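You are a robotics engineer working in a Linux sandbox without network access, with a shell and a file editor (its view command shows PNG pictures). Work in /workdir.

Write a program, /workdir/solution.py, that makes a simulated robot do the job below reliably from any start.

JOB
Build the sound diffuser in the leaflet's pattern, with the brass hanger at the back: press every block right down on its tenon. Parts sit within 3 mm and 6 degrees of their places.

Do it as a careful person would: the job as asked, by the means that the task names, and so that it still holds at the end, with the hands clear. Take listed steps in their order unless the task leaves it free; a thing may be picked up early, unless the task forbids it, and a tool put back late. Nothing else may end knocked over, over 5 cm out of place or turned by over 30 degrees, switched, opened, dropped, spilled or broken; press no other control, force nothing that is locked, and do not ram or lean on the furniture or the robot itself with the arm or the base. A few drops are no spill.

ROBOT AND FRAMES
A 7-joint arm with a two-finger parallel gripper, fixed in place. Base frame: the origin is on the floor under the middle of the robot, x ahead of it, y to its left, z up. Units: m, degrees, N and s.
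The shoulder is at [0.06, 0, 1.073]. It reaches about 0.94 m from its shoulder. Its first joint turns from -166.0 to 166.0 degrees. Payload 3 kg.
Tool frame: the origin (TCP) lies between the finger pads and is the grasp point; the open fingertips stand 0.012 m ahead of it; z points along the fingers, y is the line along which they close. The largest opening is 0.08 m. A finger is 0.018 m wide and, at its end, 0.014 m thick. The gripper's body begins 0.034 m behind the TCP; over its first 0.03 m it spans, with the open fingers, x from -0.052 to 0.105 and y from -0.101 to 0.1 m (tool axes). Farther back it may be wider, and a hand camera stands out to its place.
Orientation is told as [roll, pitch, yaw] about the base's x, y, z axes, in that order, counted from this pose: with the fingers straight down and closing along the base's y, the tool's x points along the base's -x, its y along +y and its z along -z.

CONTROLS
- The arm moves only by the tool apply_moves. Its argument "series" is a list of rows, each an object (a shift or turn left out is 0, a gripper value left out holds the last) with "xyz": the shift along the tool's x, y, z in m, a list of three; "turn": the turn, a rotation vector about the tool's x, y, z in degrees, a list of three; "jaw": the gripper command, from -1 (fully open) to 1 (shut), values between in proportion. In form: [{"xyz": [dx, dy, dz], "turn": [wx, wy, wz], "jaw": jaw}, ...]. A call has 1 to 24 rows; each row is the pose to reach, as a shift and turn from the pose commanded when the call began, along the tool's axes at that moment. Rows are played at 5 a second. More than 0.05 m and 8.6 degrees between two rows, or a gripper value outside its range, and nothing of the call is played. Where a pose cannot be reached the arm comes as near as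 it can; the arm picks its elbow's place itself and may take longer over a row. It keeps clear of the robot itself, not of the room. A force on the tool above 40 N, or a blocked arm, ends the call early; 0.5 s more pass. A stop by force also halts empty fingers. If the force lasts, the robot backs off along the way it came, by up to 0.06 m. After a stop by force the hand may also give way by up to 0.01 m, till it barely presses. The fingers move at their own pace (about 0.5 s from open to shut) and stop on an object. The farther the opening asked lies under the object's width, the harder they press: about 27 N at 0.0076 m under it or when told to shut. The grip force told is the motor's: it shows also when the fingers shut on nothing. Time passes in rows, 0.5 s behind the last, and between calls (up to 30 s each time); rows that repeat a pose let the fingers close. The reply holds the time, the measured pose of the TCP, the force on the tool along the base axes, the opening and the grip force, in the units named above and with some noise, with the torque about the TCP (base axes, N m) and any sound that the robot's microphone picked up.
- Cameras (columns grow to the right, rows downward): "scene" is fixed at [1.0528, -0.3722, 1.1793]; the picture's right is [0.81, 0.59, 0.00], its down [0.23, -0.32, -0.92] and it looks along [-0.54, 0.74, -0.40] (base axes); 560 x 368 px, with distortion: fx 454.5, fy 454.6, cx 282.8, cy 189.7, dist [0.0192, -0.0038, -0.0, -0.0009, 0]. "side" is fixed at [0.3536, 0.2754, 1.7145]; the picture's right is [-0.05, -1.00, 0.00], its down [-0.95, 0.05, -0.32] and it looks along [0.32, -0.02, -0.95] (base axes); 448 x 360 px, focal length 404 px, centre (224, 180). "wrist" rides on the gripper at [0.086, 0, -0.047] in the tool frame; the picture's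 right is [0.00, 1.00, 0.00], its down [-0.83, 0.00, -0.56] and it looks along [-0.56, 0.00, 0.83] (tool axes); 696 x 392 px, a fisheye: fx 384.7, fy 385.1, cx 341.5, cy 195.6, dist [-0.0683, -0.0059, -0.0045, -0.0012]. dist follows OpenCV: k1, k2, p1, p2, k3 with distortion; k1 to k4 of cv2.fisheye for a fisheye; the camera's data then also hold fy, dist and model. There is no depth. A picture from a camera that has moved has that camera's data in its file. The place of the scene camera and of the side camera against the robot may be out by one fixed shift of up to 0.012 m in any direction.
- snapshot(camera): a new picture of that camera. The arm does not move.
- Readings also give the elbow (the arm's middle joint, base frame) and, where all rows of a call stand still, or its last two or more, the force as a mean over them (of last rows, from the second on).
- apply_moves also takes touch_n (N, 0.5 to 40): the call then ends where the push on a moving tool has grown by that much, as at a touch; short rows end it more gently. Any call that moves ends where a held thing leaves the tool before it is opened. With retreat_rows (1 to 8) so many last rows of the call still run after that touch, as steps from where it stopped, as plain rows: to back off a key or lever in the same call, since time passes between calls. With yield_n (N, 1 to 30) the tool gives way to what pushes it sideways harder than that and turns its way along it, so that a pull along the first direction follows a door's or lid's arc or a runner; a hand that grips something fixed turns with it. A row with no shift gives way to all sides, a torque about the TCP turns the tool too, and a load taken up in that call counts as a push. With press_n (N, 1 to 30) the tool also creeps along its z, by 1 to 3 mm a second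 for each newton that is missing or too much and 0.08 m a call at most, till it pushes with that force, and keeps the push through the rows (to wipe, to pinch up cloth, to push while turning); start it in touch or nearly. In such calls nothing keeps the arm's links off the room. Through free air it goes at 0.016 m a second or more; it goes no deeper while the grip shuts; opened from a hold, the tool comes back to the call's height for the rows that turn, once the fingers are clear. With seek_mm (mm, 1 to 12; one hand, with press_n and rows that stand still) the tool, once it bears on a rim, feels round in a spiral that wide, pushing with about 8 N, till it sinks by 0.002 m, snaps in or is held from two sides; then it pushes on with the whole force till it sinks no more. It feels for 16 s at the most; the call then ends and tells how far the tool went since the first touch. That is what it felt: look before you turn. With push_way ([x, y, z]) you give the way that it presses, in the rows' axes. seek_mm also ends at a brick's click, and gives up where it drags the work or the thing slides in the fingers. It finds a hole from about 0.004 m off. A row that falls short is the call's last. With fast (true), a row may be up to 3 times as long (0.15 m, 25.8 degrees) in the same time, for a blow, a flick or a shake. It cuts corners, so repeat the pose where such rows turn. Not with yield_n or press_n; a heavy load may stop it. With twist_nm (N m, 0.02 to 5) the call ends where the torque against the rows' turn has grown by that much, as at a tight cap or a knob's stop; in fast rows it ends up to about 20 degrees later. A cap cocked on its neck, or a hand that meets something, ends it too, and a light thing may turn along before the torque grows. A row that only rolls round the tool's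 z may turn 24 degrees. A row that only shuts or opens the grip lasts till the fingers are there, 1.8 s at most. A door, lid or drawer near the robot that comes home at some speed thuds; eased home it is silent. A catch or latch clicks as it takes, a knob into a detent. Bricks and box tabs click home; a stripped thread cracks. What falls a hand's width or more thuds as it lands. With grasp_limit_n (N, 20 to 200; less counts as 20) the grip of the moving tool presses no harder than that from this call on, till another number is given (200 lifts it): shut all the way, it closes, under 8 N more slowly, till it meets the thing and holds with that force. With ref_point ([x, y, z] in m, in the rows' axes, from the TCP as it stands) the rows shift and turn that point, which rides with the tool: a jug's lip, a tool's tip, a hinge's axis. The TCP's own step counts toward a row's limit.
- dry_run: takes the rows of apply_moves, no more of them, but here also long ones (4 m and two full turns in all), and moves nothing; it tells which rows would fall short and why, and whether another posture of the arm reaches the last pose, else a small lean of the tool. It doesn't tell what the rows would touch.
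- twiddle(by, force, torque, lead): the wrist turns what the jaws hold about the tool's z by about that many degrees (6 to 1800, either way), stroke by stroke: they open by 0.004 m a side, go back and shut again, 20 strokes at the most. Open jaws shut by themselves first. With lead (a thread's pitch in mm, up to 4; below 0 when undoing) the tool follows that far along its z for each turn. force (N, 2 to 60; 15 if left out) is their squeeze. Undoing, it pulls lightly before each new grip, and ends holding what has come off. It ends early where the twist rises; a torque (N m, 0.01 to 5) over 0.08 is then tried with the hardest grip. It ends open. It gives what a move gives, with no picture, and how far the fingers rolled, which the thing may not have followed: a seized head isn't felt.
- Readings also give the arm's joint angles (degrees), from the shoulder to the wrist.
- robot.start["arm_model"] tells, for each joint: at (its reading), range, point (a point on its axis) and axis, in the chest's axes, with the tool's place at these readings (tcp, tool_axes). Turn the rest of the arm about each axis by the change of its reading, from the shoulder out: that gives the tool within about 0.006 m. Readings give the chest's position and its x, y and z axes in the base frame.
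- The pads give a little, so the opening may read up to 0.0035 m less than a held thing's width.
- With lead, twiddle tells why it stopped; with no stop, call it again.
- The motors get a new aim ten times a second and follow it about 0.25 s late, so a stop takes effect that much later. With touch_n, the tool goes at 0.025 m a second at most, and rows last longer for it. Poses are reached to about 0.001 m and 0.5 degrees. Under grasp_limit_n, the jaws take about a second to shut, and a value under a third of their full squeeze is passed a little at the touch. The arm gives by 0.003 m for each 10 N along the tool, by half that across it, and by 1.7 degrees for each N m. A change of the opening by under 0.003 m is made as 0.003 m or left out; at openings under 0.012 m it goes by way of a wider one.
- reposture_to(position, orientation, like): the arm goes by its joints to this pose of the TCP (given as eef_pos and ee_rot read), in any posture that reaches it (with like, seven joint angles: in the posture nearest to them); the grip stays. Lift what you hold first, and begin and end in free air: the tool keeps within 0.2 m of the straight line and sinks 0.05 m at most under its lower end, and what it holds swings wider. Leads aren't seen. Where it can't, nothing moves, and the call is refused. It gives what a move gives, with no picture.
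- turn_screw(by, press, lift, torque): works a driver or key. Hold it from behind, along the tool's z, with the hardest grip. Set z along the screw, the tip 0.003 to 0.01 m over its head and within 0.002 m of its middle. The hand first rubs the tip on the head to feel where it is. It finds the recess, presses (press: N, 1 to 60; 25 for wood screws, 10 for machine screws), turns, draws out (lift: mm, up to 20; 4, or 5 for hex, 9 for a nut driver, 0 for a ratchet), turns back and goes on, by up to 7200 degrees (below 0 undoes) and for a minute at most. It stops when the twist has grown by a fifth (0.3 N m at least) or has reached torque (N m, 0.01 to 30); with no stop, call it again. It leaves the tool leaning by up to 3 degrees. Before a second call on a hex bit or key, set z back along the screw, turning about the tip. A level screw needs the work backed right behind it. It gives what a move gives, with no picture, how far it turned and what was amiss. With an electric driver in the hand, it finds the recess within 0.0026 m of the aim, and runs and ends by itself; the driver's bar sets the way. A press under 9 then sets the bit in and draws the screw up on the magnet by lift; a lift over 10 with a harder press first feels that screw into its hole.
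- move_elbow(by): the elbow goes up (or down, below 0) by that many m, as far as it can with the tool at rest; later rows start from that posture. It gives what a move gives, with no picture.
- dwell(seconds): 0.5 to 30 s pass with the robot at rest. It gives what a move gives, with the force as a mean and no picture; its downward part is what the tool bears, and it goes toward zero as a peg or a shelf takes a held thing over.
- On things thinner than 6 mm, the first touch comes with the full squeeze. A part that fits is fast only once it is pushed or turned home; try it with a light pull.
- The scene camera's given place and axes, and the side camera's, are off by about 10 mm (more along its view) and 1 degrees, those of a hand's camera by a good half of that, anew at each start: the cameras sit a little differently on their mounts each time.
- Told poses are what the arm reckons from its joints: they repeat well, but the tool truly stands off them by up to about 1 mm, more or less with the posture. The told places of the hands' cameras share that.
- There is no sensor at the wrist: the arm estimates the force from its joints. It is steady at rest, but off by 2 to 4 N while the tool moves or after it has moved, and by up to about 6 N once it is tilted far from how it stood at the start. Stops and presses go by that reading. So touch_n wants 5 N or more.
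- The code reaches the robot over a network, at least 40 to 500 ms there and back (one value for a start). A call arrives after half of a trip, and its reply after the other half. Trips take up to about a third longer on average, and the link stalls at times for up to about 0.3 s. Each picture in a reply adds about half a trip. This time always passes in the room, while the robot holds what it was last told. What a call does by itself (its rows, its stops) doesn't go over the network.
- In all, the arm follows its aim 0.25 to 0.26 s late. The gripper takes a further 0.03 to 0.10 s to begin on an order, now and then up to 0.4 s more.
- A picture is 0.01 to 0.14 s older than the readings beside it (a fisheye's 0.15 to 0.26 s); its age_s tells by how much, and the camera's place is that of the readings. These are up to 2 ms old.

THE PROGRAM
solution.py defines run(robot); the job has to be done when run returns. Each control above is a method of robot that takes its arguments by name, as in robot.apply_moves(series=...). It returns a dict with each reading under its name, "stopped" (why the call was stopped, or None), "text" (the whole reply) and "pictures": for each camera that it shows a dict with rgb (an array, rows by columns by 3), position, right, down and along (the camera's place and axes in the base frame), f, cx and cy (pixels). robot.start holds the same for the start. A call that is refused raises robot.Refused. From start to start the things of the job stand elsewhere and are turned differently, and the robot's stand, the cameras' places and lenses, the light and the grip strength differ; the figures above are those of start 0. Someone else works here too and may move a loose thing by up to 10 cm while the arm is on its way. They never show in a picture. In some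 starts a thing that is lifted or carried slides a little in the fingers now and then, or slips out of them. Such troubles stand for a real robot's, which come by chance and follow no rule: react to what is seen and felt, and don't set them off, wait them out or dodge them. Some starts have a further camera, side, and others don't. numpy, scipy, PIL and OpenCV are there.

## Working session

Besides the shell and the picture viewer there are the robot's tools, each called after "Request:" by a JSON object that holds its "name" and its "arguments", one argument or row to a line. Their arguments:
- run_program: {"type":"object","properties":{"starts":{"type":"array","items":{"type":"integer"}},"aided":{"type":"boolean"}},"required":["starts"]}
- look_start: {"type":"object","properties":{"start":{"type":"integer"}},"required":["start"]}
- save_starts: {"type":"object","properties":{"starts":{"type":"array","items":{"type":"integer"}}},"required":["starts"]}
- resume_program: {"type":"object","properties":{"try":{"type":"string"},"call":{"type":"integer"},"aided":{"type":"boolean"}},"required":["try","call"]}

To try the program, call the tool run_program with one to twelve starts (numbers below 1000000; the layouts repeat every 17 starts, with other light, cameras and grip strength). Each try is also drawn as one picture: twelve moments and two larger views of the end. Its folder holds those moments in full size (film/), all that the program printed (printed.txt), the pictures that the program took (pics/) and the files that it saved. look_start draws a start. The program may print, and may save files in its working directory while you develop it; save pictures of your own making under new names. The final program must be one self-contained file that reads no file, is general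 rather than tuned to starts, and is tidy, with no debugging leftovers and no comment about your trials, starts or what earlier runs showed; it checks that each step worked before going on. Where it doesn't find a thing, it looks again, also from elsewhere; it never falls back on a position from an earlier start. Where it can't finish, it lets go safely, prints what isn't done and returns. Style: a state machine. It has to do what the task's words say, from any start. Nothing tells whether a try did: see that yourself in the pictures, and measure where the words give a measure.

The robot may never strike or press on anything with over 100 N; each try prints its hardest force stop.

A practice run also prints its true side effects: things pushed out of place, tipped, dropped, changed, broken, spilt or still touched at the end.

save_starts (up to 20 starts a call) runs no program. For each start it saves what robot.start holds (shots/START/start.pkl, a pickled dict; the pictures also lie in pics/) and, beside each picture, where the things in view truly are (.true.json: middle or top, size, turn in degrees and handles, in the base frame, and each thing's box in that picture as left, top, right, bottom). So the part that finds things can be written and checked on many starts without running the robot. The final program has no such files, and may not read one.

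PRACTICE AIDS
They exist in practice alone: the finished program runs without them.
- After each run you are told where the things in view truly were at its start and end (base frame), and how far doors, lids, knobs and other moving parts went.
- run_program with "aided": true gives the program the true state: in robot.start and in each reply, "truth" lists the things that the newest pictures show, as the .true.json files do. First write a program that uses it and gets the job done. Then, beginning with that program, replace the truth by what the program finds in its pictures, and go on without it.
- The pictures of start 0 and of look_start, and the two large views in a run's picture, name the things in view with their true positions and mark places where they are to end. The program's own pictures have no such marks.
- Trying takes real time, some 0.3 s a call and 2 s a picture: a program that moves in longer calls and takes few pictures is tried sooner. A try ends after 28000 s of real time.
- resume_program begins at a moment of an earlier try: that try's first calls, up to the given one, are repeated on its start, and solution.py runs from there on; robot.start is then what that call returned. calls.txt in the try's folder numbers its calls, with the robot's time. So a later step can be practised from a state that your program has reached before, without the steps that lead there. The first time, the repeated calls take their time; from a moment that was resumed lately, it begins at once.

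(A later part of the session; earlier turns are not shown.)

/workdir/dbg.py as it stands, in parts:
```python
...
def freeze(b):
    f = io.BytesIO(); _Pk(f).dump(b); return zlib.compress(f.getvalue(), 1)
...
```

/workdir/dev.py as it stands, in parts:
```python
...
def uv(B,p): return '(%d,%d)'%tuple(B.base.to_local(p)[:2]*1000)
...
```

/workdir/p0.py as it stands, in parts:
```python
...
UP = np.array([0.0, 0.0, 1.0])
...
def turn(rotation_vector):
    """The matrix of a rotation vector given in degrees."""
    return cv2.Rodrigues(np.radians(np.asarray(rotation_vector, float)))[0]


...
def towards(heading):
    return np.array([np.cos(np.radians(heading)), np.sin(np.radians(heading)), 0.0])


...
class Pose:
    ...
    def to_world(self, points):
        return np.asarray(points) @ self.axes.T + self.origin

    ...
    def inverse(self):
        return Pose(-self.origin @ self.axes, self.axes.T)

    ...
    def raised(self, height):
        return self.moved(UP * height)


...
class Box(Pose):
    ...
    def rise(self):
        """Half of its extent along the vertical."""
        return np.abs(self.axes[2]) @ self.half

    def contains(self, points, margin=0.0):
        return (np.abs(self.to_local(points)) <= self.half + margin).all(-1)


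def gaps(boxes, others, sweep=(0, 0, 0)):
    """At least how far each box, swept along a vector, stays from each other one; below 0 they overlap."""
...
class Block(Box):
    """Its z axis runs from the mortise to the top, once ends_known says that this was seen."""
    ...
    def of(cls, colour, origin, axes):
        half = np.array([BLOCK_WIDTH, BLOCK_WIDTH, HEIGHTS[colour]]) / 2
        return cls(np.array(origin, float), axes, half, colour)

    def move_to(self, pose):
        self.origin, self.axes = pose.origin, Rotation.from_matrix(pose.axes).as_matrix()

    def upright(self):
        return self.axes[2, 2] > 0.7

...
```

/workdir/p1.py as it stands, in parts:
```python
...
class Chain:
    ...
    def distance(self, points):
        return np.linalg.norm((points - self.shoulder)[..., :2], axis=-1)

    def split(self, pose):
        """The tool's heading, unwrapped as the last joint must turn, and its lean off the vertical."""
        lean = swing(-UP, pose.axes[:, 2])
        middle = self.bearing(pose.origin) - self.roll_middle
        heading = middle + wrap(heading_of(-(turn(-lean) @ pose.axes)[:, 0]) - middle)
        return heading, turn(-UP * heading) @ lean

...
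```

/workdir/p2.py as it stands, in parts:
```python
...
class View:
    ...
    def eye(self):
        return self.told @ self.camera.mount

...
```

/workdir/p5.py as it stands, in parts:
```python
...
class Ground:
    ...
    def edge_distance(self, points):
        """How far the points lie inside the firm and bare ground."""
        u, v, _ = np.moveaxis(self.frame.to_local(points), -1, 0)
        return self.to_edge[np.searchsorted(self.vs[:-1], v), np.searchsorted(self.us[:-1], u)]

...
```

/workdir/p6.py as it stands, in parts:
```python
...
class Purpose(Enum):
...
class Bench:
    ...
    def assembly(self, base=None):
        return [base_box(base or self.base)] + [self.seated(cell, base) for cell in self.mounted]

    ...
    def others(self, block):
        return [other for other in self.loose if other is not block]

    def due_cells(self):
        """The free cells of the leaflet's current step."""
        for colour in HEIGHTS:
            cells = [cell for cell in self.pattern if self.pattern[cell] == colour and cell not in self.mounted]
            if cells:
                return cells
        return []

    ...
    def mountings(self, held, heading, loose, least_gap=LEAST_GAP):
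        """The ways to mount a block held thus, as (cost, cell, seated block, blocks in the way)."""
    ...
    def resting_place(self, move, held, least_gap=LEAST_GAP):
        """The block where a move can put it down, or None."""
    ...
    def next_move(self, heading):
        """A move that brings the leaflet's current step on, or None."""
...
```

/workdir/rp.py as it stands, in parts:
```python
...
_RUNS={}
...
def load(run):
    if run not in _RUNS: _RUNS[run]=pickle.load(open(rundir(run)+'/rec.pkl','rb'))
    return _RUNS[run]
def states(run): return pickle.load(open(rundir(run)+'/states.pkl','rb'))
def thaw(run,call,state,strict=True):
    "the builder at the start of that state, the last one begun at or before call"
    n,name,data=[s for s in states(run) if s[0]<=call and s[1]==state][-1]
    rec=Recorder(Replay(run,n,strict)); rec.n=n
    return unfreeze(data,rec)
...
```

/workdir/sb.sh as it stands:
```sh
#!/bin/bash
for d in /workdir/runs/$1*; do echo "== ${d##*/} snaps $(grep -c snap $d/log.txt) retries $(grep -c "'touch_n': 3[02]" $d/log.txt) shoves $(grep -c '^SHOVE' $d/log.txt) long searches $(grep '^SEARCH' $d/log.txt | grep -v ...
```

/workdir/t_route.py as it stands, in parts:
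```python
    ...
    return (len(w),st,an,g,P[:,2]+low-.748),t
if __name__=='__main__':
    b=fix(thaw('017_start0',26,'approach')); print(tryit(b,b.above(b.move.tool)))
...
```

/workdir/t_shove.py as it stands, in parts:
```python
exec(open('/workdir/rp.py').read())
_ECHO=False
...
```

View /workdir/runs/021_start298/film.png

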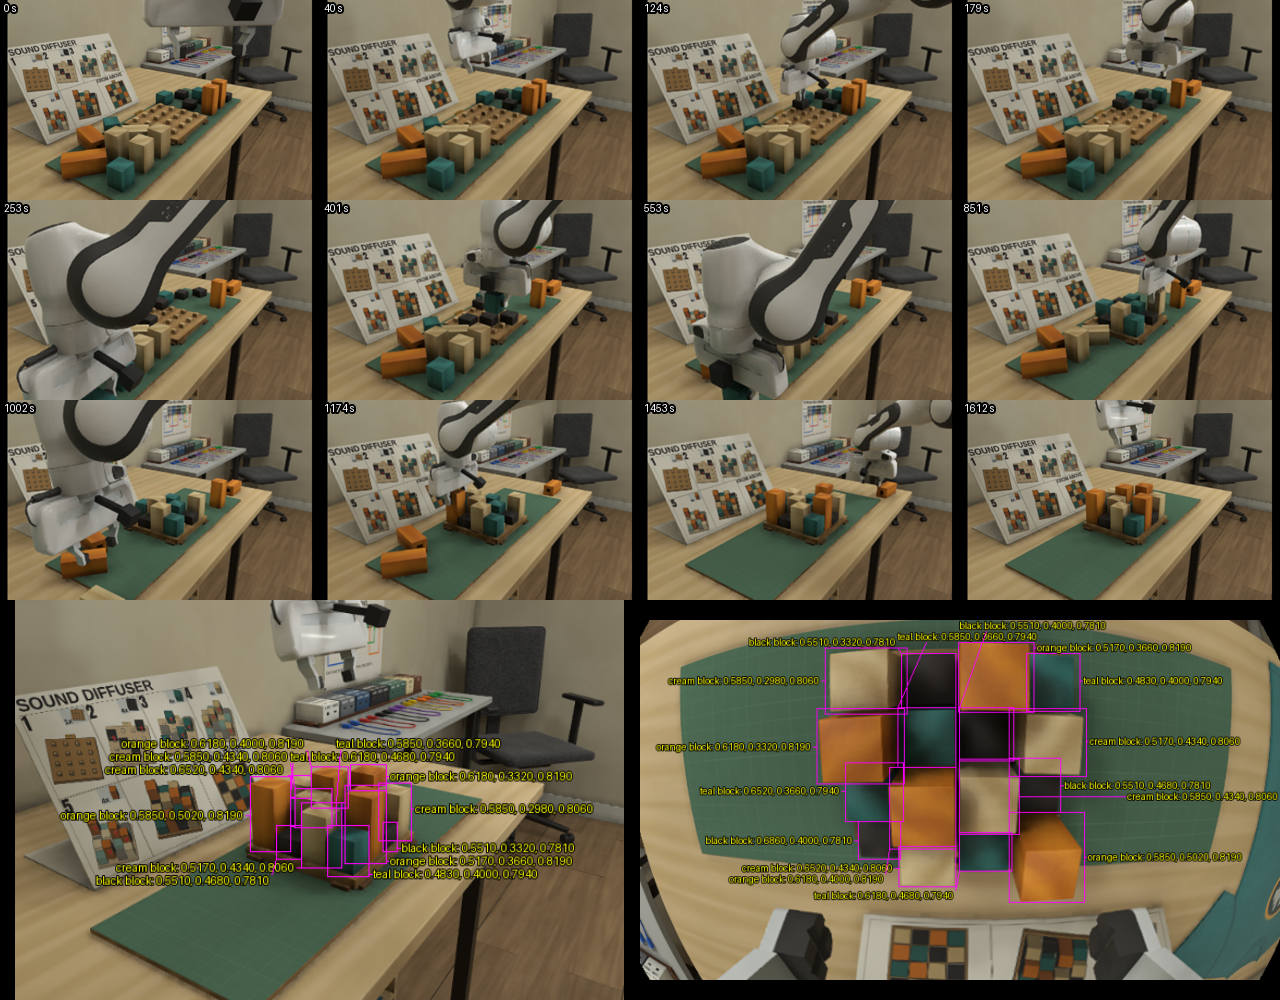

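Request:
{"name": "run_program", "arguments": {
  "starts": [410,411,412,413,414,415,416,417,418,419,420,421]
}}

```text
start 410: the program ran to its end; ended at 1370 s after 695 calls; force stops 1, the hardest at 40 N; side effects: none; picture: runs/022_start410/film.png
truly, at the start (base frame, m): orange block middle [0.479, 0.585, 0.77], turned -33.0 degrees; teal block middle [0.756, 0.156, 0.775], turned -44.0 degrees; cream block middle [0.409, 0.39, 0.788], turned -48.0 degrees; black block middle [0.684, 0.213, 0.763], turned -60.0 degrees; black block middle [0.754, 0.045, 0.763], turned -47.0 degrees; cream block middle [0.354, 0.445, 0.788], turned -42.0 degrees; orange block middle [0.36, 0.572, 0.77], turned 25.0 degrees; teal block middle [0.757, 0.268, 0.775], turned -41.0 degrees; cream block middle [0.466, 0.446, 0.788], turned -45.0 degrees; black block middle [0.82, 0.109, 0.763], turned -87.0 degrees; teal block middle [0.282, 0.474, 0.77], turned 68.0 degrees; orange block middle [0.699, 0.1, 0.8], turned -48.0 degrees; teal block middle [0.513, 0.493, 0.77], turned -148.0 degrees; orange block middle [0.644, 0.155, 0.8], turned -47.0 degrees; black block middle [0.812, 0.213, 0.763], turned -42.0 degrees; cream block middle [0.41, 0.482, 0.77], turned 54.0 degrees
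truly, at the end (base frame, m): orange block middle [0.619, 0.329, 0.819], turned -134.0 degrees; teal block middle [0.619, 0.396, 0.794], turned 45.0 degrees; cream block middle [0.653, 0.363, 0.806], turned -45.0 degrees; black block middle [0.686, 0.329, 0.781], turned -45.0 degrees; black block middle [0.551, 0.397, 0.781], turned -45.0 degrees; cream block middle [0.585, 0.227, 0.806], turned -45.0 degrees; orange block middle [0.619, 0.261, 0.819], turned -135.0 degrees; teal block middle [0.483, 0.329, 0.794], turned -135.0 degrees; cream block middle [0.517, 0.363, 0.806], turned -45.0 degrees; black block middle [0.551, 0.261, 0.781], turned -135.0 degrees; teal block middle [0.585, 0.295, 0.794], turned -45.0 degrees; orange block middle [0.517, 0.295, 0.819], turned -45.0 degrees; teal block middle [0.652, 0.295, 0.794], turned -45.0 degrees; orange block middle [0.585, 0.43, 0.819], turned -135.0 degrees; black block middle [0.551, 0.329, 0.781], turned -45.0 degrees; cream block middle [0.585, 0.363, 0.806], turned 45.0 degrees
The diffuser is built: all 16 blocks are pressed home.
mounted 16 setbacks 3 plans 38 calls 695 real 1386

start 411: the program ran to its end; ended at 1234 s after 575 calls; force stops 0; side effects: none; picture: runs/022_start411/film.png
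truly, at the start (base frame, m): orange block middle [0.538, 0.487, 0.8], turned -49.0 degrees; teal block middle [0.827, 0.086, 0.775], turned -44.0 degrees; cream block middle [0.48, 0.319, 0.788], turned -48.0 degrees; black block middle [0.771, 0.141, 0.763], turned -43.0 degrees; black block middle [0.815, -0.032, 0.763], turned 87.0 degrees; cream block middle [0.425, 0.374, 0.788], turned -42.0 degrees; orange block middle [0.416, 0.493, 0.77], turned 137.0 degrees; teal block middle [0.828, 0.197, 0.775], turned -41.0 degrees; cream block middle [0.537, 0.375, 0.788], turned -45.0 degrees; black block middle [0.89, 0.046, 0.763], turned -53.0 degrees; teal block middle [0.35, 0.398, 0.77], turned -36.0 degrees; orange block middle [0.77, 0.029, 0.8], turned -48.0 degrees; teal block middle [0.593, 0.432, 0.775], turned -43.0 degrees; orange block middle [0.715, 0.084, 0.8], turned -47.0 degrees; black block middle [0.883, 0.142, 0.763], turned -42.0 degrees; cream block middle [0.482, 0.431, 0.788], turned -46.0 degrees
truly, at the end (base frame, m): orange block middle [0.588, 0.224, 0.819], turned -45.0 degrees; teal block middle [0.554, 0.258, 0.794], turned -135.0 degrees; cream block middle [0.588, 0.292, 0.806], turned -45.0 degrees; black block middle [0.621, 0.326, 0.781], turned -45.0 degrees; black block middle [0.622, 0.258, 0.781], turned 45.0 degrees; cream block middle [0.656, 0.156, 0.806], turned -45.0 degrees; orange block middle [0.689, 0.258, 0.819], turned -135.0 degrees; teal block middle [0.689, 0.326, 0.794], turned -45.0 degrees; cream block middle [0.723, 0.292, 0.806], turned -45.0 degrees; black block middle [0.622, 0.19, 0.781], turned -45.0 degrees; teal block middle [0.656, 0.224, 0.794], turned 45.0 degrees; orange block middle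 [0.655, 0.36, 0.819], turned -135.0 degrees; teal block middle [0.723, 0.224, 0.794], turned 135.0 degrees; orange block middle [0.69, 0.19, 0.819], turned -45.0 degrees; black block middle [0.757, 0.258, 0.781], turned 45.0 degrees; cream block middle [0.655, 0.292, 0.806], turned 45.0 degrees
The diffuser is built: all 16 blocks are pressed home.
mounted 16 setbacks 0 plans 29 calls 575 real 1362

start 412: the program ran to its end; ended at 1484 s after 680 calls; force stops 1, the hardest at 40 N; side effects: none; picture: runs/022_start412/film.png
truly, at the start (base frame, m): orange block middle [0.361, 0.523, 0.8], turned -49.0 degrees; teal block middle [0.65, 0.121, 0.775], turned -44.0 degrees; cream block middle [0.303, 0.354, 0.788], turned -48.0 degrees; black block middle [0.612, 0.182, 0.763], turned 142.0 degrees; black block middle [0.648, 0.009, 0.763], turned -47.0 degrees; cream block middle [0.248, 0.409, 0.788], turned -42.0 degrees; orange block middle [0.25, 0.521, 0.8], turned -46.0 degrees; teal block middle [0.651, 0.233, 0.775], turned -41.0 degrees; cream block middle [0.36, 0.411, 0.788], turned -45.0 degrees; black block middle [0.705, 0.066, 0.763], turned -49.0 degrees; teal block middle [0.182, 0.443, 0.77], turned -69.0 degrees; orange block middle [0.593, 0.064, 0.8], turned -48.0 degrees; teal block middle [0.462, 0.485, 0.77], turned 99.0 degrees; orange block middle [0.538, 0.12, 0.8], turned -47.0 degrees; black block middle [0.706, 0.177, 0.763], turned -42.0 degrees; cream block middle [0.296, 0.455, 0.77], turned 129.0 degrees
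truly, at the end (base frame, m): orange block middle [0.511, 0.226, 0.819], turned -45.0 degrees; teal block middle [0.375, 0.294, 0.794], turned -45.0 degrees; cream block middle [0.477, 0.328, 0.806], turned -135.0 degrees; black block middle [0.443, 0.226, 0.781], turned -45.0 degrees; black block middle [0.444, 0.362, 0.781], turned -45.0 degrees; cream block middle [0.41, 0.328, 0.806], turned -45.0 degrees; orange block middle [0.478, 0.396, 0.819], turned -135.0 degrees; teal block middle [0.511, 0.362, 0.794], turned -45.0 degrees; cream block middle [0.477, 0.192, 0.806], turned -46.0 degrees; black block middle [0.579, 0.294, 0.781], turned -45.0 degrees; teal block middle [0.545, 0.26, 0.794], turned 45.0 degrees; orange block middle [0.409, 0.26, 0.819], turned 45.0 degrees; teal block middle [0.477, 0.26, 0.794], turned 45.0 degrees; orange block middle [0.511, 0.294, 0.819], turned -45.0 degrees; black block middle [0.443, 0.294, 0.781], turned -46.0 degrees; cream block middle [0.545, 0.328, 0.806], turned 45.0 degrees
The diffuser is built: all 16 blocks are pressed home.
mounted 16 setbacks 4 plans 34 calls 680 real 1503

start 413: the program ran to its end; ended at 1110 s after 577 calls; force stops 0; side effects: none; picture: runs/022_start413/film.png
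truly, at the start (base frame, m): orange block middle [0.503, 0.593, 0.8], turned -49.0 degrees; teal block middle [0.779, 0.201, 0.77], turned -41.0 degrees; cream block middle [0.445, 0.425, 0.788], turned -48.0 degrees; black block middle [0.733, 0.268, 0.763], turned -75.0 degrees; black block middle [0.79, 0.08, 0.763], turned -47.0 degrees; cream block middle [0.39, 0.48, 0.788], turned -42.0 degrees; orange block middle [0.391, 0.592, 0.8], turned -46.0 degrees; teal block middle [0.822, 0.35, 0.77], turned 55.0 degrees; cream block middle [0.501, 0.482, 0.788], turned -45.0 degrees; black block middle [0.846, 0.136, 0.763], turned -49.0 degrees; teal block middle [0.334, 0.535, 0.775], turned -44.0 degrees; orange block middle [0.735, 0.135, 0.8], turned -48.0 degrees; teal block middle [0.583, 0.549, 0.77], turned -155.0 degrees; orange block middle [0.68, 0.19, 0.8], turned -47.0 degrees; black block middle [0.848, 0.231, 0.763], turned 34.0 degrees; cream block middle [0.446, 0.537, 0.788], turned -46.0 degrees
truly, at the end (base frame, m): orange block middle [0.551, 0.331, 0.819], turned -45.0 degrees; teal block middle [0.517, 0.365, 0.794], turned 135.0 degrees; cream block middle [0.552, 0.399, 0.806], turned -135.0 degrees; black block middle [0.585, 0.297, 0.781], turned -45.0 degrees; black block middle [0.586, 0.432, 0.781], turned -46.0 degrees; cream block middle [0.619, 0.263, 0.806], turned -45.0 degrees; orange block middle [0.62, 0.466, 0.819], turned -45.0 degrees; teal block middle [0.687, 0.33, 0.794], turned -135.0 degrees; cream block middle [0.619, 0.398, 0.806], turned 45.0 degrees; black block middle [0.721, 0.364, 0.781], turned -45.0 degrees; teal block middle [0.653, 0.432, 0.794], turned -135.0 degrees; orange block middle [0.653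, 0.297, 0.819], turned -135.0 degrees; teal block middle [0.619, 0.331, 0.794], turned 135.0 degrees; orange block middle [0.653, 0.364, 0.819], turned -45.0 degrees; black block middle [0.585, 0.365, 0.781], turned 45.0 degrees; cream block middle [0.687, 0.398, 0.806], turned -45.0 degrees
The diffuser is built: all 16 blocks are pressed home.
mounted 16 setbacks 0 plans 28 calls 577 real 1249

start 414: the program ran to its end; ended at 1042 s after 518 calls; force stops 0; side effects: none; picture: runs/022_start414/film.png
truly, at the start (base frame, m): orange block middle [0.467, 0.487, 0.8], turned -49.0 degrees; teal block middle [0.756, 0.086, 0.775], turned -44.0 degrees; cream block middle [0.409, 0.319, 0.788], turned -48.0 degrees; black block middle [0.701, 0.141, 0.763], turned -43.0 degrees; black block middle [0.754, -0.026, 0.763], turned -47.0 degrees; cream block middle [0.354, 0.374, 0.788], turned -42.0 degrees; orange block middle [0.356, 0.486, 0.8], turned -46.0 degrees; teal block middle [0.756, 0.224, 0.77], turned -1.0 degrees; cream block middle [0.466, 0.375, 0.788], turned -45.0 degrees; black block middle [0.811, 0.03, 0.763], turned -49.0 degrees; teal block middle [0.299, 0.429, 0.775], turned -44.0 degrees; orange block middle [0.699, 0.029, 0.8], turned -48.0 degrees; teal block middle [0.523, 0.432, 0.775], turned -43.0 degrees; orange block middle [0.644, 0.084, 0.8], turned -47.0 degrees; black block middle [0.812, 0.142, 0.763], turned -42.0 degrees; cream block middle [0.402, 0.425, 0.77], turned 30.0 degrees
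truly, at the end (base frame, m): orange block middle [0.516, 0.224, 0.819], turned -45.0 degrees; teal block middle [0.482, 0.258, 0.794], turned -45.0 degrees; cream block middle [0.651, 0.292, 0.806], turned -45.0 degrees; black block middle [0.55, 0.19, 0.781], turned -45.0 degrees; black block middle [0.55, 0.326, 0.781], turned -45.0 degrees; cream block middle [0.584, 0.156, 0.806], turned -45.0 degrees; orange block middle [0.584, 0.36, 0.819], turned -45.0 degrees; teal block middle [0.584, 0.224, 0.794], turned -45.0 degrees; cream block middle [0.516, 0.292, 0.806], turned -45.0 degrees; black block middle [0.685, 0.258, 0.781], turned -45.0 degrees; teal block middle [0.651, 0.224, 0.794], turned -135.0 degrees; orange block middle [0.617, 0.19, 0.819], turned -45.0 degrees; teal block middle [0.618, 0.326, 0.794], turned -45.0 degrees; orange block middle [0.618, 0.258, 0.819], turned -45.0 degrees; black block middle [0.55, 0.258, 0.781], turned -45.0 degrees; cream block middle [0.584, 0.292, 0.806], turned 45.0 degrees
The diffuser is built: all 16 blocks are pressed home.
mounted 16 setbacks 0 plans 24 calls 518 real 1171

start 415: the program ran to its end; ended at 1060 s after 532 calls; force stops 1, the hardest at 40 N; side effects: none; picture: runs/022_start415/film.png
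truly, at the start (base frame, m): orange block middle [0.432, 0.523, 0.8], turned -49.0 degrees; teal block middle [0.721, 0.121, 0.775], turned -44.0 degrees; cream block middle [0.374, 0.354, 0.788], turned -48.0 degrees; black block middle [0.665, 0.176, 0.763], turned -43.0 degrees; black block middle [0.719, 0.009, 0.763], turned -47.0 degrees; cream block middle [0.319, 0.409, 0.788], turned -42.0 degrees; orange block middle [0.352, 0.548, 0.77], turned -86.0 degrees; teal block middle [0.774, 0.294, 0.767], turned 45.0 degrees; cream block middle [0.431, 0.411, 0.788], turned -45.0 degrees; black block middle [0.776, 0.066, 0.763], turned -49.0 degrees; teal block middle [0.264, 0.465, 0.775], turned -44.0 degrees; orange block middle [0.664, 0.064, 0.8], turned -48.0 degrees; teal block middle [0.487, 0.467, 0.775], turned -43.0 degrees; orange block middle [0.609, 0.12, 0.8], turned -47.0 degrees; black block middle [0.777, 0.177, 0.763], turned -42.0 degrees; cream block middle [0.376, 0.466, 0.788], turned -46.0 degrees
truly, at the end (base frame, m): orange block middle [0.549, 0.395, 0.819], turned -45.0 degrees; teal block middle [0.447, 0.294, 0.794], turned -45.0 degrees; cream block middle [0.481, 0.328, 0.806], turned -135.0 degrees; black block middle [0.514, 0.226, 0.781], turned -45.0 degrees; black block middle [0.515, 0.361, 0.781], turned -45.0 degrees; cream block middle [0.548, 0.192, 0.806], turned -45.0 degrees; orange block middle [0.582, 0.294, 0.819], turned 45.0 degrees; teal block middle [0.616, 0.26, 0.794], turned -135.0 degrees; cream block middle [0.548, 0.327, 0.806], turned 45.0 degrees; black block middle [0.65, 0.293, 0.781], turned -45.0 degrees; teal block middle [0.582, 0.361, 0.794], turned -44.0 degrees; orange block middle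 [0.48, 0.26, 0.819], turned -45.0 degrees; teal block middle [0.548, 0.26, 0.794], turned -45.0 degrees; orange block middle [0.582, 0.226, 0.819], turned -45.0 degrees; black block middle [0.514, 0.294, 0.781], turned -45.0 degrees; cream block middle [0.616, 0.327, 0.806], turned -45.0 degrees
The diffuser is built: all 16 blocks are pressed home.
mounted 16 setbacks 3 plans 26 calls 532 real 1096

start 416: the program ran to its end; ended at 1144 s after 567 calls; force stops 0; side effects: none; picture: runs/022_start416/film.png
truly, at the start (base frame, m): orange block middle [0.397, 0.487, 0.8], turned -49.0 degrees; teal block middle [0.685, 0.086, 0.775], turned -44.0 degrees; cream block middle [0.339, 0.319, 0.788], turned -48.0 degrees; black block middle [0.63, 0.141, 0.763], turned -43.0 degrees; black block middle [0.684, -0.026, 0.763], turned -47.0 degrees; cream block middle [0.284, 0.374, 0.788], turned -42.0 degrees; orange block middle [0.293, 0.507, 0.77], turned -82.0 degrees; teal block middle [0.687, 0.197, 0.775], turned -41.0 degrees; cream block middle [0.395, 0.375, 0.788], turned -45.0 degrees; black block middle [0.74, 0.03, 0.763], turned -49.0 degrees; teal block middle [0.203, 0.408, 0.77], turned -10.0 degrees; orange block middle [0.629, 0.029, 0.8], turned -48.0 degrees; teal block middle [0.485, 0.441, 0.77], turned -84.0 degrees; orange block middle [0.573, 0.084, 0.8], turned -47.0 degrees; black block middle [0.747, 0.124, 0.763], turned -147.0 degrees; cream block middle [0.34, 0.431, 0.788], turned -46.0 degrees
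truly, at the end (base frame, m): orange block middle [0.514, 0.36, 0.819], turned -45.0 degrees; teal block middle [0.582, 0.224, 0.794], turned -45.0 degrees; cream block middle [0.582, 0.292, 0.806], turned -135.0 degrees; black block middle [0.48, 0.326, 0.781], turned 45.0 degrees; black block middle [0.48, 0.19, 0.781], turned -45.0 degrees; cream block middle [0.514, 0.156, 0.806], turned -135.0 degrees; orange block middle [0.548, 0.258, 0.819], turned 45.0 degrees; teal block middle [0.548, 0.326, 0.794], turned -45.0 degrees; cream block middle [0.446, 0.292, 0.806], turned -45.0 degrees; black block middle [0.616, 0.258, 0.781], turned -45.0 degrees; teal block middle [0.412, 0.258, 0.794], turned -135.0 degrees; orange block middle [0.548, 0.19, 0.819], turned -45.0 degrees; teal block middle [0.514, 0.224, 0.794], turned 45.0 degrees; orange block middle [0.446, 0.224, 0.819], turned -45.0 degrees; black block middle [0.48, 0.258, 0.781], turned -136.0 degrees; cream block middle [0.514, 0.292, 0.806], turned -45.0 degrees
The diffuser is built: all 16 blocks are pressed home.
mounted 16 setbacks 1 plans 27 calls 567 real 1199

start 417: the program ran to its end; ended at 1292 s after 617 calls; force stops 1, the hardest at 40 N; side effects: none; picture: runs/022_start417/film.png
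truly, at the start (base frame, m): orange block middle [0.479, 0.64, 0.77], turned 30.0 degrees; teal block middle [0.756, 0.227, 0.775], turned -44.0 degrees; cream block middle [0.409, 0.46, 0.788], turned -48.0 degrees; black block middle [0.701, 0.282, 0.763], turned -43.0 degrees; black block middle [0.754, 0.115, 0.763], turned -47.0 degrees; cream block middle [0.354, 0.515, 0.788], turned -42.0 degrees; orange block middle [0.368, 0.653, 0.77], turned -103.0 degrees; teal block middle [0.765, 0.368, 0.77], turned 133.0 degrees; cream block middle [0.484, 0.515, 0.77], turned -100.0 degrees; black block middle [0.824, 0.2, 0.763], turned 118.0 degrees; teal block middle [0.299, 0.571, 0.775], turned -44.0 degrees; orange block middle [0.699, 0.17, 0.8], turned -48.0 degrees; teal block middle [0.549, 0.582, 0.77], turned -14.0 degrees; orange block middle [0.644, 0.226, 0.8], turned -47.0 degrees; black block middle [0.812, 0.284, 0.763], turned -42.0 degrees; cream block middle [0.411, 0.572, 0.788], turned -46.0 degrees
truly, at the end (base frame, m): orange block middle [0.619, 0.4, 0.819], turned -45.0 degrees; teal block middle [0.619, 0.467, 0.794], turned 45.0 degrees; cream block middle [0.517, 0.434, 0.806], turned -135.0 degrees; black block middle [0.551, 0.467, 0.781], turned -135.0 degrees; black block middle [0.551, 0.4, 0.781], turned -135.0 degrees; cream block middle [0.585, 0.298, 0.806], turned -45.0 degrees; orange block middle [0.619, 0.332, 0.819], turned 45.0 degrees; teal block middle [0.653, 0.366, 0.794], turned -45.0 degrees; cream block middle [0.653, 0.433, 0.806], turned 45.0 degrees; black block middle [0.551, 0.332, 0.781], turned 45.0 degrees; teal block middle [0.483, 0.4, 0.794], turned -45.0 degrees; orange block middle [0.585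, 0.501, 0.819], turned -45.0 degrees; teal block middle [0.585, 0.366, 0.794], turned 135.0 degrees; orange block middle [0.517, 0.366, 0.819], turned -45.0 degrees; black block middle [0.687, 0.399, 0.781], turned -45.0 degrees; cream block middle [0.585, 0.434, 0.806], turned -45.0 degrees
The diffuser is built: all 16 blocks are pressed home.
mounted 16 setbacks 1 plans 31 calls 617 real 1300

start 418: the program ran to its end; ended at 1102 s after 584 calls; force stops 0; side effects: none; picture: runs/022_start418/film.png
truly, at the start (base frame, m): orange block middle [0.487, 0.53, 0.77], turned 60.0 degrees; teal block middle [0.756, 0.086, 0.775], turned -44.0 degrees; cream block middle [0.409, 0.319, 0.788], turned -48.0 degrees; black block middle [0.697, 0.155, 0.763], turned 81.0 degrees; black block middle [0.754, -0.026, 0.763], turned -47.0 degrees; cream block middle [0.354, 0.374, 0.788], turned -42.0 degrees; orange block middle [0.356, 0.486, 0.8], turned -46.0 degrees; teal block middle [0.757, 0.197, 0.775], turned -41.0 degrees; cream block middle [0.466, 0.375, 0.788], turned -45.0 degrees; black block middle [0.811, 0.03, 0.763], turned -49.0 degrees; teal block middle [0.299, 0.429, 0.775], turned -44.0 degrees; orange block middle [0.699, 0.029, 0.8], turned -48.0 degrees; teal block middle [0.523, 0.432, 0.775], turned -43.0 degrees; orange block middle [0.644, 0.084, 0.8], turned -47.0 degrees; black block middle [0.812, 0.142, 0.763], turned -42.0 degrees; cream block middle [0.426, 0.453, 0.77], turned 134.0 degrees
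truly, at the end (base frame, m): orange block middle [0.618, 0.258, 0.819], turned -135.0 degrees; teal block middle [0.584, 0.224, 0.794], turned 45.0 degrees; cream block middle [0.584, 0.292, 0.806], turned -45.0 degrees; black block middle [0.551, 0.19, 0.781], turned 135.0 degrees; black block middle [0.551, 0.326, 0.781], turned -45.0 degrees; cream block middle [0.517, 0.292, 0.806], turned -135.0 degrees; orange block middle [0.585, 0.36, 0.819], turned -135.0 degrees; teal block middle [0.618, 0.326, 0.794], turned -45.0 degrees; cream block middle [0.584, 0.156, 0.806], turned -45.0 degrees; black block middle [0.686, 0.258, 0.781], turned -45.0 degrees; teal block middle [0.652, 0.224, 0.794], turned -135.0 degrees; orange block middle [0.517, 0.224, 0.819], turned -45.0 degrees; teal block middle [0.483, 0.258, 0.794], turned -45.0 degrees; orange block middle [0.618, 0.19, 0.819], turned 45.0 degrees; black block middle [0.551, 0.258, 0.781], turned -46.0 degrees; cream block middle [0.652, 0.292, 0.806], turned 135.0 degrees
The diffuser is built: all 16 blocks are pressed home.
mounted 16 setbacks 2 plans 27 calls 584 real 1166

start 419: the program ran to its end; ended at 1011 s after 522 calls; force stops 1, the hardest at 40 N; side effects: none; picture: runs/022_start419/film.png
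truly, at the start (base frame, m): orange block middle [0.432, 0.523, 0.8], turned -49.0 degrees; teal block middle [0.721, 0.121, 0.775], turned -44.0 degrees; cream block middle [0.374, 0.354, 0.788], turned -48.0 degrees; black block middle [0.665, 0.176, 0.763], turned -43.0 degrees; black block middle [0.719, 0.009, 0.763], turned -47.0 degrees; cream block middle [0.319, 0.409, 0.788], turned -42.0 degrees; orange block middle [0.342, 0.547, 0.77], turned 160.0 degrees; teal block middle [0.722, 0.233, 0.775], turned -41.0 degrees; cream block middle [0.431, 0.411, 0.788], turned -45.0 degrees; black block middle [0.776, 0.066, 0.763], turned -49.0 degrees; teal block middle [0.242, 0.453, 0.77], turned 149.0 degrees; orange block middle [0.664, 0.064, 0.8], turned -48.0 degrees; teal block middle [0.561, 0.51, 0.767], turned 31.0 degrees; orange block middle [0.609, 0.119, 0.8], turned -47.0 degrees; black block middle [0.777, 0.177, 0.763], turned -42.0 degrees; cream block middle [0.375, 0.466, 0.788], turned -46.0 degrees
truly, at the end (base frame, m): orange block middle [0.549, 0.395, 0.819], turned -45.0 degrees; teal block middle [0.447, 0.293, 0.794], turned -45.0 degrees; cream block middle [0.549, 0.191, 0.806], turned -45.0 degrees; black block middle [0.515, 0.225, 0.781], turned -45.0 degrees; black block middle [0.515, 0.361, 0.781], turned -45.0 degrees; cream block middle [0.481, 0.327, 0.806], turned -45.0 degrees; orange block middle [0.583, 0.293, 0.819], turned -45.0 degrees; teal block middle [0.583, 0.361, 0.794], turned -45.0 degrees; cream block middle [0.617, 0.327, 0.806], turned -45.0 degrees; black block middle [0.651, 0.293, 0.781], turned -45.0 degrees; teal block middle [0.617, 0.259, 0.794], turned -135.0 degrees; orange block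 middle [0.583, 0.225, 0.819], turned -45.0 degrees; teal block middle [0.549, 0.259, 0.794], turned -135.0 degrees; orange block middle [0.481, 0.259, 0.819], turned -45.0 degrees; black block middle [0.515, 0.293, 0.781], turned -45.0 degrees; cream block middle [0.549, 0.327, 0.806], turned -45.0 degrees
The diffuser is built: all 16 blocks are pressed home.
mounted 16 setbacks 0 plans 26 calls 522 real 1078

start 420: the program ran to its end; ended at 1348 s after 674 calls; force stops 0; side effects: none; picture: runs/022_start420/film.png
truly, at the start (base frame, m): orange block middle [0.467, 0.487, 0.8], turned -49.0 degrees; teal block middle [0.758, 0.107, 0.77], turned 138.0 degrees; cream block middle [0.409, 0.319, 0.788], turned -48.0 degrees; black block middle [0.701, 0.141, 0.763], turned -43.0 degrees; black block middle [0.754, -0.026, 0.763], turned -47.0 degrees; cream block middle [0.354, 0.374, 0.788], turned -42.0 degrees; orange block middle [0.375, 0.501, 0.77], turned -114.0 degrees; teal block middle [0.757, 0.197, 0.775], turned -41.0 degrees; cream block middle [0.466, 0.375, 0.788], turned -45.0 degrees; black block middle [0.811, 0.03, 0.763], turned -49.0 degrees; teal block middle [0.283, 0.404, 0.77], turned -169.0 degrees; orange block middle [0.699, 0.029, 0.8], turned -48.0 degrees; teal block middle [0.511, 0.426, 0.77], turned -99.0 degrees; orange block middle [0.644, 0.084, 0.8], turned -47.0 degrees; black block middle [0.812, 0.142, 0.763], turned -42.0 degrees; cream block middle [0.411, 0.431, 0.788], turned -46.0 degrees
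truly, at the end (base frame, m): orange block middle [0.516, 0.225, 0.819], turned -45.0 degrees; teal block middle [0.482, 0.259, 0.794], turned 135.0 degrees; cream block middle [0.652, 0.293, 0.806], turned -45.0 degrees; black block middle [0.55, 0.191, 0.781], turned -45.0 degrees; black block middle [0.55, 0.327, 0.781], turned -45.0 degrees; cream block middle [0.516, 0.293, 0.806], turned -135.0 degrees; orange block middle [0.618, 0.259, 0.819], turned -135.0 degrees; teal block middle [0.618, 0.327, 0.794], turned -45.0 degrees; cream block middle [0.584, 0.157, 0.806], turned -45.0 degrees; black block middle [0.686, 0.259, 0.781], turned -135.0 degrees; teal block middle [0.652, 0.225, 0.794], turned -45.0 degrees; orange block middle [0.618, 0.191, 0.819], turned -45.0 degrees; teal block middle [0.584, 0.225, 0.794], turned 135.0 degrees; orange block middle [0.584, 0.361, 0.819], turned -45.0 degrees; black block middle [0.55, 0.259, 0.781], turned -45.0 degrees; cream block middle [0.584, 0.293, 0.806], turned 45.0 degrees
The diffuser is built: all 16 blocks are pressed home.
mounted 16 setbacks 2 plans 34 calls 674 real 1362

start 421: the program ran to its end; ended at 1371 s after 621 calls; force stops 1, the hardest at 40 N; side effects: none; picture: runs/022_start421/film.png
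truly, at the start (base frame, m): orange block middle [0.255, 0.629, 0.8], turned -49.0 degrees; teal block middle [0.544, 0.227, 0.775], turned -44.0 degrees; cream block middle [0.197, 0.46, 0.788], turned -48.0 degrees; black block middle [0.475, 0.284, 0.763], turned -16.0 degrees; black block middle [0.542, 0.115, 0.763], turned -47.0 degrees; cream block middle [0.142, 0.515, 0.788], turned -42.0 degrees; orange block middle [0.154, 0.645, 0.77], turned -161.0 degrees; teal block middle [0.542, 0.359, 0.77], turned -12.0 degrees; cream block middle [0.254, 0.517, 0.788], turned -45.0 degrees; black block middle [0.624, 0.203, 0.763], turned -17.0 degrees; teal block middle [0.087, 0.571, 0.775], turned -44.0 degrees; orange block middle [0.487, 0.17, 0.8], turned -48.0 degrees; teal block middle [0.314, 0.553, 0.77], turned 16.0 degrees; orange block middle [0.432, 0.226, 0.8], turned -47.0 degrees; black block middle [0.6, 0.284, 0.763], turned -42.0 degrees; cream block middle [0.199, 0.572, 0.788], turned -46.0 degrees
truly, at the end (base frame, m): orange block middle [0.304, 0.366, 0.819], turned 45.0 degrees; teal block middle [0.44, 0.366, 0.794], turned -135.0 degrees; cream block middle [0.372, 0.299, 0.806], turned -135.0 degrees; black block middle [0.338, 0.332, 0.781], turned -45.0 degrees; black block middle [0.338, 0.468, 0.781], turned -45.0 degrees; cream block middle [0.44, 0.434, 0.806], turned 45.0 degrees; orange block middle [0.406, 0.4, 0.819], turned -135.0 degrees; teal block middle [0.406, 0.468, 0.794], turned -45.0 degrees; cream block middle [0.304, 0.434, 0.806], turned -45.0 degrees; black block middle [0.474, 0.4, 0.781], turned 45.0 degrees; teal block middle [0.27, 0.4, 0.794], turned 44.0 degrees; orange block middle [0.372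, 0.502, 0.819], turned -45.0 degrees; teal block middle [0.372, 0.366, 0.794], turned 45.0 degrees; orange block middle [0.406, 0.332, 0.819], turned -45.0 degrees; black block middle [0.338, 0.4, 0.781], turned -45.0 degrees; cream block middle [0.372, 0.434, 0.806], turned -45.0 degrees
The diffuser is built: all 16 blocks are pressed home.
mounted 16 setbacks 0 plans 30 calls 621 real 1320
```

```bash
cd /workdir; ./sb.sh 022
```

```text
== 022_start410 snaps 16 retries 0 shoves 0 long searches 0
 call 74 {} z0.8091 w0.0000 stopped in row 3: LEFT SETBACK 1 at line carry1857
 call 316 {} z0.8324 w0.0000 stopped in row 11: LEFT SETBACK 2 at line carry1870
 call 591 {} z0.8718 w0.0000 stopped in row 3: LEFT SETBACK 3 at line carry1857
== 022_start411 snaps 16 retries 1 shoves 0 long searches 0
== 022_start412 snaps 16 retries 0 shoves 0 long searches 0
 call 223 {} z0.8951 w0.0000 stopped in row 4: LEFT SETBACK 1 at line carry1857
 NO ROUTE SETBACK 2 at line carry1870
 call 453 {} z0.8179 w0.0000 stopped in row 24: LEFT SETBACK 3 at line carry1870
 call 530 {} z0.9390 w0.0000 stopped in row 4: LEFT SETBACK 4 at line carry1870
== 022_start413 snaps 16 retries 0 shoves 0 long searches 0
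== 022_start414 snaps 16 retries 2 shoves 0 long searches 0
== 022_start415 snaps 16 retries 0 shoves 0 long searches 0
APPROACH>GRASP #119 4s SETBACK 1 at line grasp1847
 call 217 {} z0.8373 w0.0000 stopped in row 11: LEFT SETBACK 2 at line carry1870
 call 358 {} z0.8879 w0.0000 stopped in row 4: LEFT SETBACK 3 at line carry1857
== 022_start416 snaps 16 retries 0 shoves 0 long searches 0
APPROACH>GRASP #60 7s SETBACK 1 at line grasp1847
== 022_start417 snaps 16 retries 0 shoves 0 long searches 0
 call 39 {'touch_n': 8.0} z0.7911 w0.0571 stopped in row 4: touch SETBACK 1 at line grasp1843
== 022_start418 snaps 16 retries 0 shoves 0 long searches 0
 call 131 {} z0.8597 w0.0000 stopped in row 9: LEFT SETBACK 1 at line carry1870
 call 323 {} z0.8475 w0.0000 stopped in row 3: LEFT SETBACK 2 at line carry1857
== 022_start419 snaps 16 retries 0 shoves 0 long searches 0
== 022_start420 snaps 16 retries 0 shoves 0 long searches 0
 call 248 {} z0.9013 w0.0000 stopped in row 5: LEFT SETBACK 1 at line carry1857
 call 345 {} z0.9037 w0.0349 stopped in row 4: LEFT SETBACK 2 at line carry1857
== 022_start421 snaps 16 retries 0 shoves 0 long searches 0
```

```bash
cd /workdir; cat t_plan.py; python3 - <<'E'
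import json,glob,numpy as np
d=json.load(open(glob.glob('/workdir/shots/2/pics/*scene*.true.json')[0] if glob.glob('/workdir/shots/2/pics/*scene*.true.json') else glob.glob('/workdir/shots/2/**/*.true.json',recursive=True)[0]))
print(str(d)[:700])
E
```

```text
exec(open('/workdir/dev.py').read())
for a in sys.argv[1:]:
    n=int(a.rstrip('f')); B=bench_of(n); t0=time.time(); L=[]; heading=45; worst=0
    for b in B.loose:
        b.ends_known=True
        if a.endswith('f') and not b.upright(): b.axes=b.axes@turn([180,0,0])
    while B.due_cells() and len(L)<45 and not (len(L)>3 and L[-1]==L[-2] and ':' in L[-1]):
        t1=time.time(); m=B.next_move(heading); worst=max(worst,time.time()-t1)
        if not m: L.append('STUCK'); break
        held=m.held(); b=m.block; pitch=B.chain.split(m.tool)[1][1]
        tag=b.colour[0]+('' if b.upright() else '_')+(('%+d'%round(pitch)) if abs(pitch)>3 else '')
        d=b.origin[2]+b.rise()-m.tool.origin[2]; tag+='' if d>.02 else "'" if d>.012 else '"'
        if m.purpose is Purpose.MOUNT:
            B.loose.remove(b); w=B.mountings(held,B.chain.split(m.tool)[0],B.loose)[0]; B.mounted.append(w[1]); heading=B.chain.split(w[2]@held.inverse())[0]; L.append(tag.upper())
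        else:
            p=B.resting_place(m,held); L.append(m.purpose.name[:2].lower()+':'+tag+uv(B,b.origin)+'>'+('' if p.upright() else '_')+uv(B,p.origin)); b.move_to(p); heading=B.chain.split(p@held.inverse())[0]
    print(a,len(L),'%.0fs worst %.0fs'%(time.time()-t0,worst),' '.join(L),flush=True)
{'time_s': 0.0, 'things': [{'name': 'orange block', 'centre': [0.479, 0.585, 0.77], 'size': [0.045, 0.045, 0.105], 'yaw': -33.0, 'tilt': 90, 'foot_top_z': [0.748, 0.793], 'box': [72, 242, 159, 290]}, {'name': 'teal block', 'centre': [0.756, 0.156, 0.775], 'size': [0.045, 0.045, 0.055], 'yaw': -44.0, 'tilt': 0, 'foot_top_z': [0.748, 0.803], 'box': [318, 163, 339, 195]}, {'name': 'cream block', 'centre': [0.409, 0.39, 0.788], 'size': [0.045, 0.045, 0.08], 'yaw': -48.0, 'tilt': 0, 'foot_top_z': [0.748, 0.828], 'box': [239, 225, 284, 297]}, {'name': 'black block', 'centre': [0.684, 0.213, 0.763], 'size': [0.045, 0.045, 0.03], 'yaw': -60.0, 'tilt': 0, 'foot_top_z': [0.748, 0.778], 'box': [302, 18
```

```bash
cd /workdir && export OMP_NUM_THREADS=1 && cat > t_monte.py <<'E'
# planner-only Monte Carlo on made-up layouts: t_monte.py seed0 seed1
exec(open('/workdir/rp.py').read())
_ECHO=False
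RUNS=sorted(d.split('/')[-1] for r in ('018','021') for d in glob.glob(f'/workdir/runs/{r}_*'))
GRIDPOS={'orange':[(166,-80),(244,-80),(-244,80),(-322,0)],'cream':[(-166,-80),(-166,0),(-244,-80),(-244,0)],'teal':[(166,80),(244,0),(-166,80),(-322,-80)],'black':[(166,0),(244,80),(322,0),(322,-80)]}
def place(B,rng,col,at,spread,lying,others,yaw=None,tries=200):
    for k in range(tries):
        p=at+np.r_[rng.normal(0,spread*(1+k/40),2),0]
        ax=B.base.axes@turn(UP*(rng.uniform(0,360) if yaw is None else yaw))@(turn([0,90,0]) if lying else np.eye(3))
        b=Block.of(col,p,ax); b.ends_known=True
        on=B.ground.mat.contains(np.r_[p[:2],B.ground.table_top])
        b=b.raised((B.ground.mat_top if on else B.ground.table_top)+b.rise()-b.origin[2])
        if gaps([b],[B.leaflet]+B.assembly()+others).min()>0.001 and B.ground.edge_distance(b.origin)>.015 and (on or gaps([b],[B.ground.mat])[0,0]>0): return b
def make(seed):
    rng=np.random.default_rng(seed); run=RUNS[seed%len(RUNS)]
    b=thaw(run,[s[0] for s in states(run) if s[1]=='plan'][0],'plan'); _RUNS.clear(); B=b.bench; B.loose=[]; later=[]; p=rng.uniform(.1,.4)
    for col,ps in GRIDPOS.items():
        for u,v in ps:
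            at=B.base.to_world([u/1e3,v/1e3,0])
            if rng.random()<p and (B.chain.distance(at)<.8 or col=='black'): later.append((col,at))
            else: B.loose.append(place(B,rng,col,at,0,False,[],rng.uniform(-4,4)))
    for col,at in later: B.loose.append(place(B,rng,col,at,.012,col!='black',B.loose))
    return run,B,rng
def sim(seed):
    run,B,rng=make(seed); L=[]; heading=45; t0=time.time(); moved=rng.integers(0,30); slip=rng.choice([0,.15])
    while B.due_cells() and len(L)<75:
        m=B.next_move(heading)
        if not m: L.append('STUCK'); break
        held=m.held(); b=m.block; tag=b.colour[0]+('' if b.upright() else '_')
        if len(L)==moved:
            n=place(B,rng,b.colour,b.origin+towards(rng.uniform(0,360))*rng.uniform(.04,.09),.004,not b.upright(),B.others(b))
            if n: b.move_to(n)
            L.append('~'+tag); continue
        if m.purpose is Purpose.SHOVE: b.move_to(m.path[-1]); L.append('sh:'+tag); continue
        if m.purpose is Purpose.MOUNT: w=B.mountings(held,B.chain.split(m.tool)[0],B.others(b))[0]; goal=w[2]
        else: goal=B.resting_place(m,held)
        heading=B.chain.split(goal@held.inverse())[0]
        if rng.random()<slip:
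            n=place(B,rng,b.colour,b.origin+(goal.origin-b.origin)*max(0,rng.uniform(-1.2,.8)),.02,rng.random()<(.3 if b.colour=='black' else .6),B.others(b))
            if n: b.move_to(n); b.setbacks+=1; L.append('!'+tag); continue
        if m.purpose is Purpose.MOUNT: B.loose.remove(b); B.mounted.append(w[1]); L.append(tag.upper())
        else: b.move_to(goal); L.append(m.purpose.name[:2].lower()+':'+tag)
    ok=not B.due_cells()
    print(seed,run[4:],'OK' if ok else 'FAIL',len(L),'%.0fs'%(time.time()-t0),' '.join(L),'' if ok else ' | '+' '.join(b.colour[0]+('' if b.upright() else '_')+uv(B,b.origin)+'r%.2f'%B.chain.distance(b.origin) for b in B.loose),flush=True)
    if not ok: pickle.dump(freeze(B),open(f'/tmp/stuck{seed}.pkl','wb'))
if __name__=='__main__':
    for s in range(int(sys.argv[1]),int(sys.argv[2])): sim(s)
E
(nohup python3 t_monte.py 0 60 > /tmp/m1.txt 2>&1 &) ; (nohup python3 t_monte.py 60 120 > /tmp/m2.txt 2>&1 &); sleep 420; cat /tmp/m1.txt /tmp/m2.txt | cut -c1-300
```

```text
0 start200 OK 26 35s B pa:o_ B pa:t B B T pa:c T pr:t_ T pa:o T C C C pr:c_ C O pr:o_ O pr:o_ O pr:o_ pr:o_ O 
1 start201 OK 22 23s B B pa:t B pa:o B T T pa:o T pr:t_ T C C C pr:c_ C O O O pr:o_ O 
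2 start202 OK 23 26s B B pa:t B pa:o B T T pa:o T pa:o ~t T C C C pr:c_ pr:c_ C O O O O 
3 start203 OK 22 25s B B pa:t B pa:o B T T pa:c T pa:o T ~c C C C C O O O pr:o_ O 
4 start204 OK 38 59s B B pa:o pa:t B !o_ pa:o pa:t_ pr:b B T pr:t_ T pa:o T pa:o !t_ pr:t_ pr:t_ pr:t_ pr:t_ pr:t_ T ~c C C pa:c_ !c_ pr:c_ pr:c_ C pr:c_ pr:c_ C O O O O 
5 start205 OK 36 56s pa:o B B pa:o !b pa:t_ B pa:t B T !t !t ~o pa:o !t pr:t_ pr:t_ T pr:t_ pr:t_ T pr:t_ pr:t_ T C C pa:c_ pr:c_ !c C pr:c_ C O O O O 
6 start206 OK 24 27s B B pa:t B pa:o B T T pa:o ~t pa:c T pa:o pr:t_ pr:t_ T C C C C O O O O 
7 start207 OK 24 24s pa:o B pa:t B pa:t B pr:b B T T ~t T pa:o T C C C pr:c_ pr:c_ C O O O O 
8 start208 OK 25 23s B B pa:t B pa:o B T pr:t_ T pa:o T pa:o_ pr:t_ T C C C C O O ~o O pr:o_ pr:o_ O 
9 start209 OK 28 28s pa:o_ B pa:t B pa:t B pa:o B ~t T T pr:t_ T pr:t_ pr:t_ T C C pa:o C pr:c_ pr:c_ C O O O pr:o_ O 
10 start210 OK 26 24s B B pa:o B pa:t_ B T pa:o T pr:t_ T pr:t_ pr:t_ T C ~c C C pr:c_ pr:c_ C O O O pr:o_ O 
11 start211 OK 22 21s B B pa:t B pa:o B T T pa:o T pa:o T C C C pr:c_ pr:c_ C O O O O 
12 start297 OK 22 19s B B pa:t B pa:o B T T pa:o ~t T pa:o T C C C pr:c C O O O O 
60 start297 OK 42 45s pa:c !c pa:c_ B B pa:t B B T ~t T pa:o !t pa:c pr:t_ pr:t_ T pr:t_ pr:t_ T !c C pr:c_ pr:c_ !c pr:c_ C pr:c_ !c_ pr:c_ !c C pa:o pr:c_ C O !o O !o_ O pr:o_ O 
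61 start298 OK 30 41s B B pa:t pa:o B pa:t B T !t pa:o !t pa:o T pr:t_ !t T pr:t_ pr:t_ T C C C pr:c_ pr:c_ ~c C O O O O 
62 start299 OK 36 42s !t B pa:t B pa:o B pa:o B !t T ~t_ pr:t_ pr:t_ T pr:t_ pr:t_ T pa:o pa:o_ pr:t_ !t T C C C C !o O !o pr:o_ O pr:o_ O pr:o_ pr:o_ O 
63 start300 OK 32 38s !b B !b B pa:t B pa:o B T ~t T pa:o T pa:o T C !c !c pa:c sh:c_ C pr:c_ C pr:c_ pr:c_ C O !o O O pr:o_ O 
64 start301 OK 38 38s B pa:t B ~b B !o pa:o B T T pa:o T pa:c pr:t_ pr:t_ T !c C C !c pr:c_ pr:c_ C pa:o pr:c_ pr:c_ !c !c_ pr:c_ !c_ pr:c_ C !o O O O pr:o_ O 
65 start302 FAIL 24 38s B pa:t B pa:o B pa:t B T ~t T T pa:o T C C C C O O !o pr:o_ pr:o_ O STUCK  | o_(134,-57)r0.45
66 start303 OK 28 25s pa:c_ pa:t B pa:t B B pa:o B T T pa:o T pa:o T C pr:c_ pr:c_ C pr:c_ C pr:c_ pr:c_ C O O O pr:o_ O 
67 start304 OK 29 27s pa:o pa:o_ pa:c pa:c_ B B ~t B B T pr:t_ T pa:o T pa:c pr:t_ T C C C pr:c_ C O O pr:o_ O pr:o_ pr:o_ O 
68 start305 OK 32 33s pa:c pa:c_ B pa:o ~b pa:t B pa:o B pa:t_ B T T pr:t_ pr:t_ T pr:t_ pr:t_ T C C C pr:c_ pr:c_ C O O pr:o_ O pr:o_ pr:o_ O 
69 start306 OK 30 41s pa:o B !o pa:t pa:o B pa:t pr:b B pr:b !b B T T ~o T pa:c pr:t_ pr:t_ T C C C C O O !o O pr:o_ O 
```

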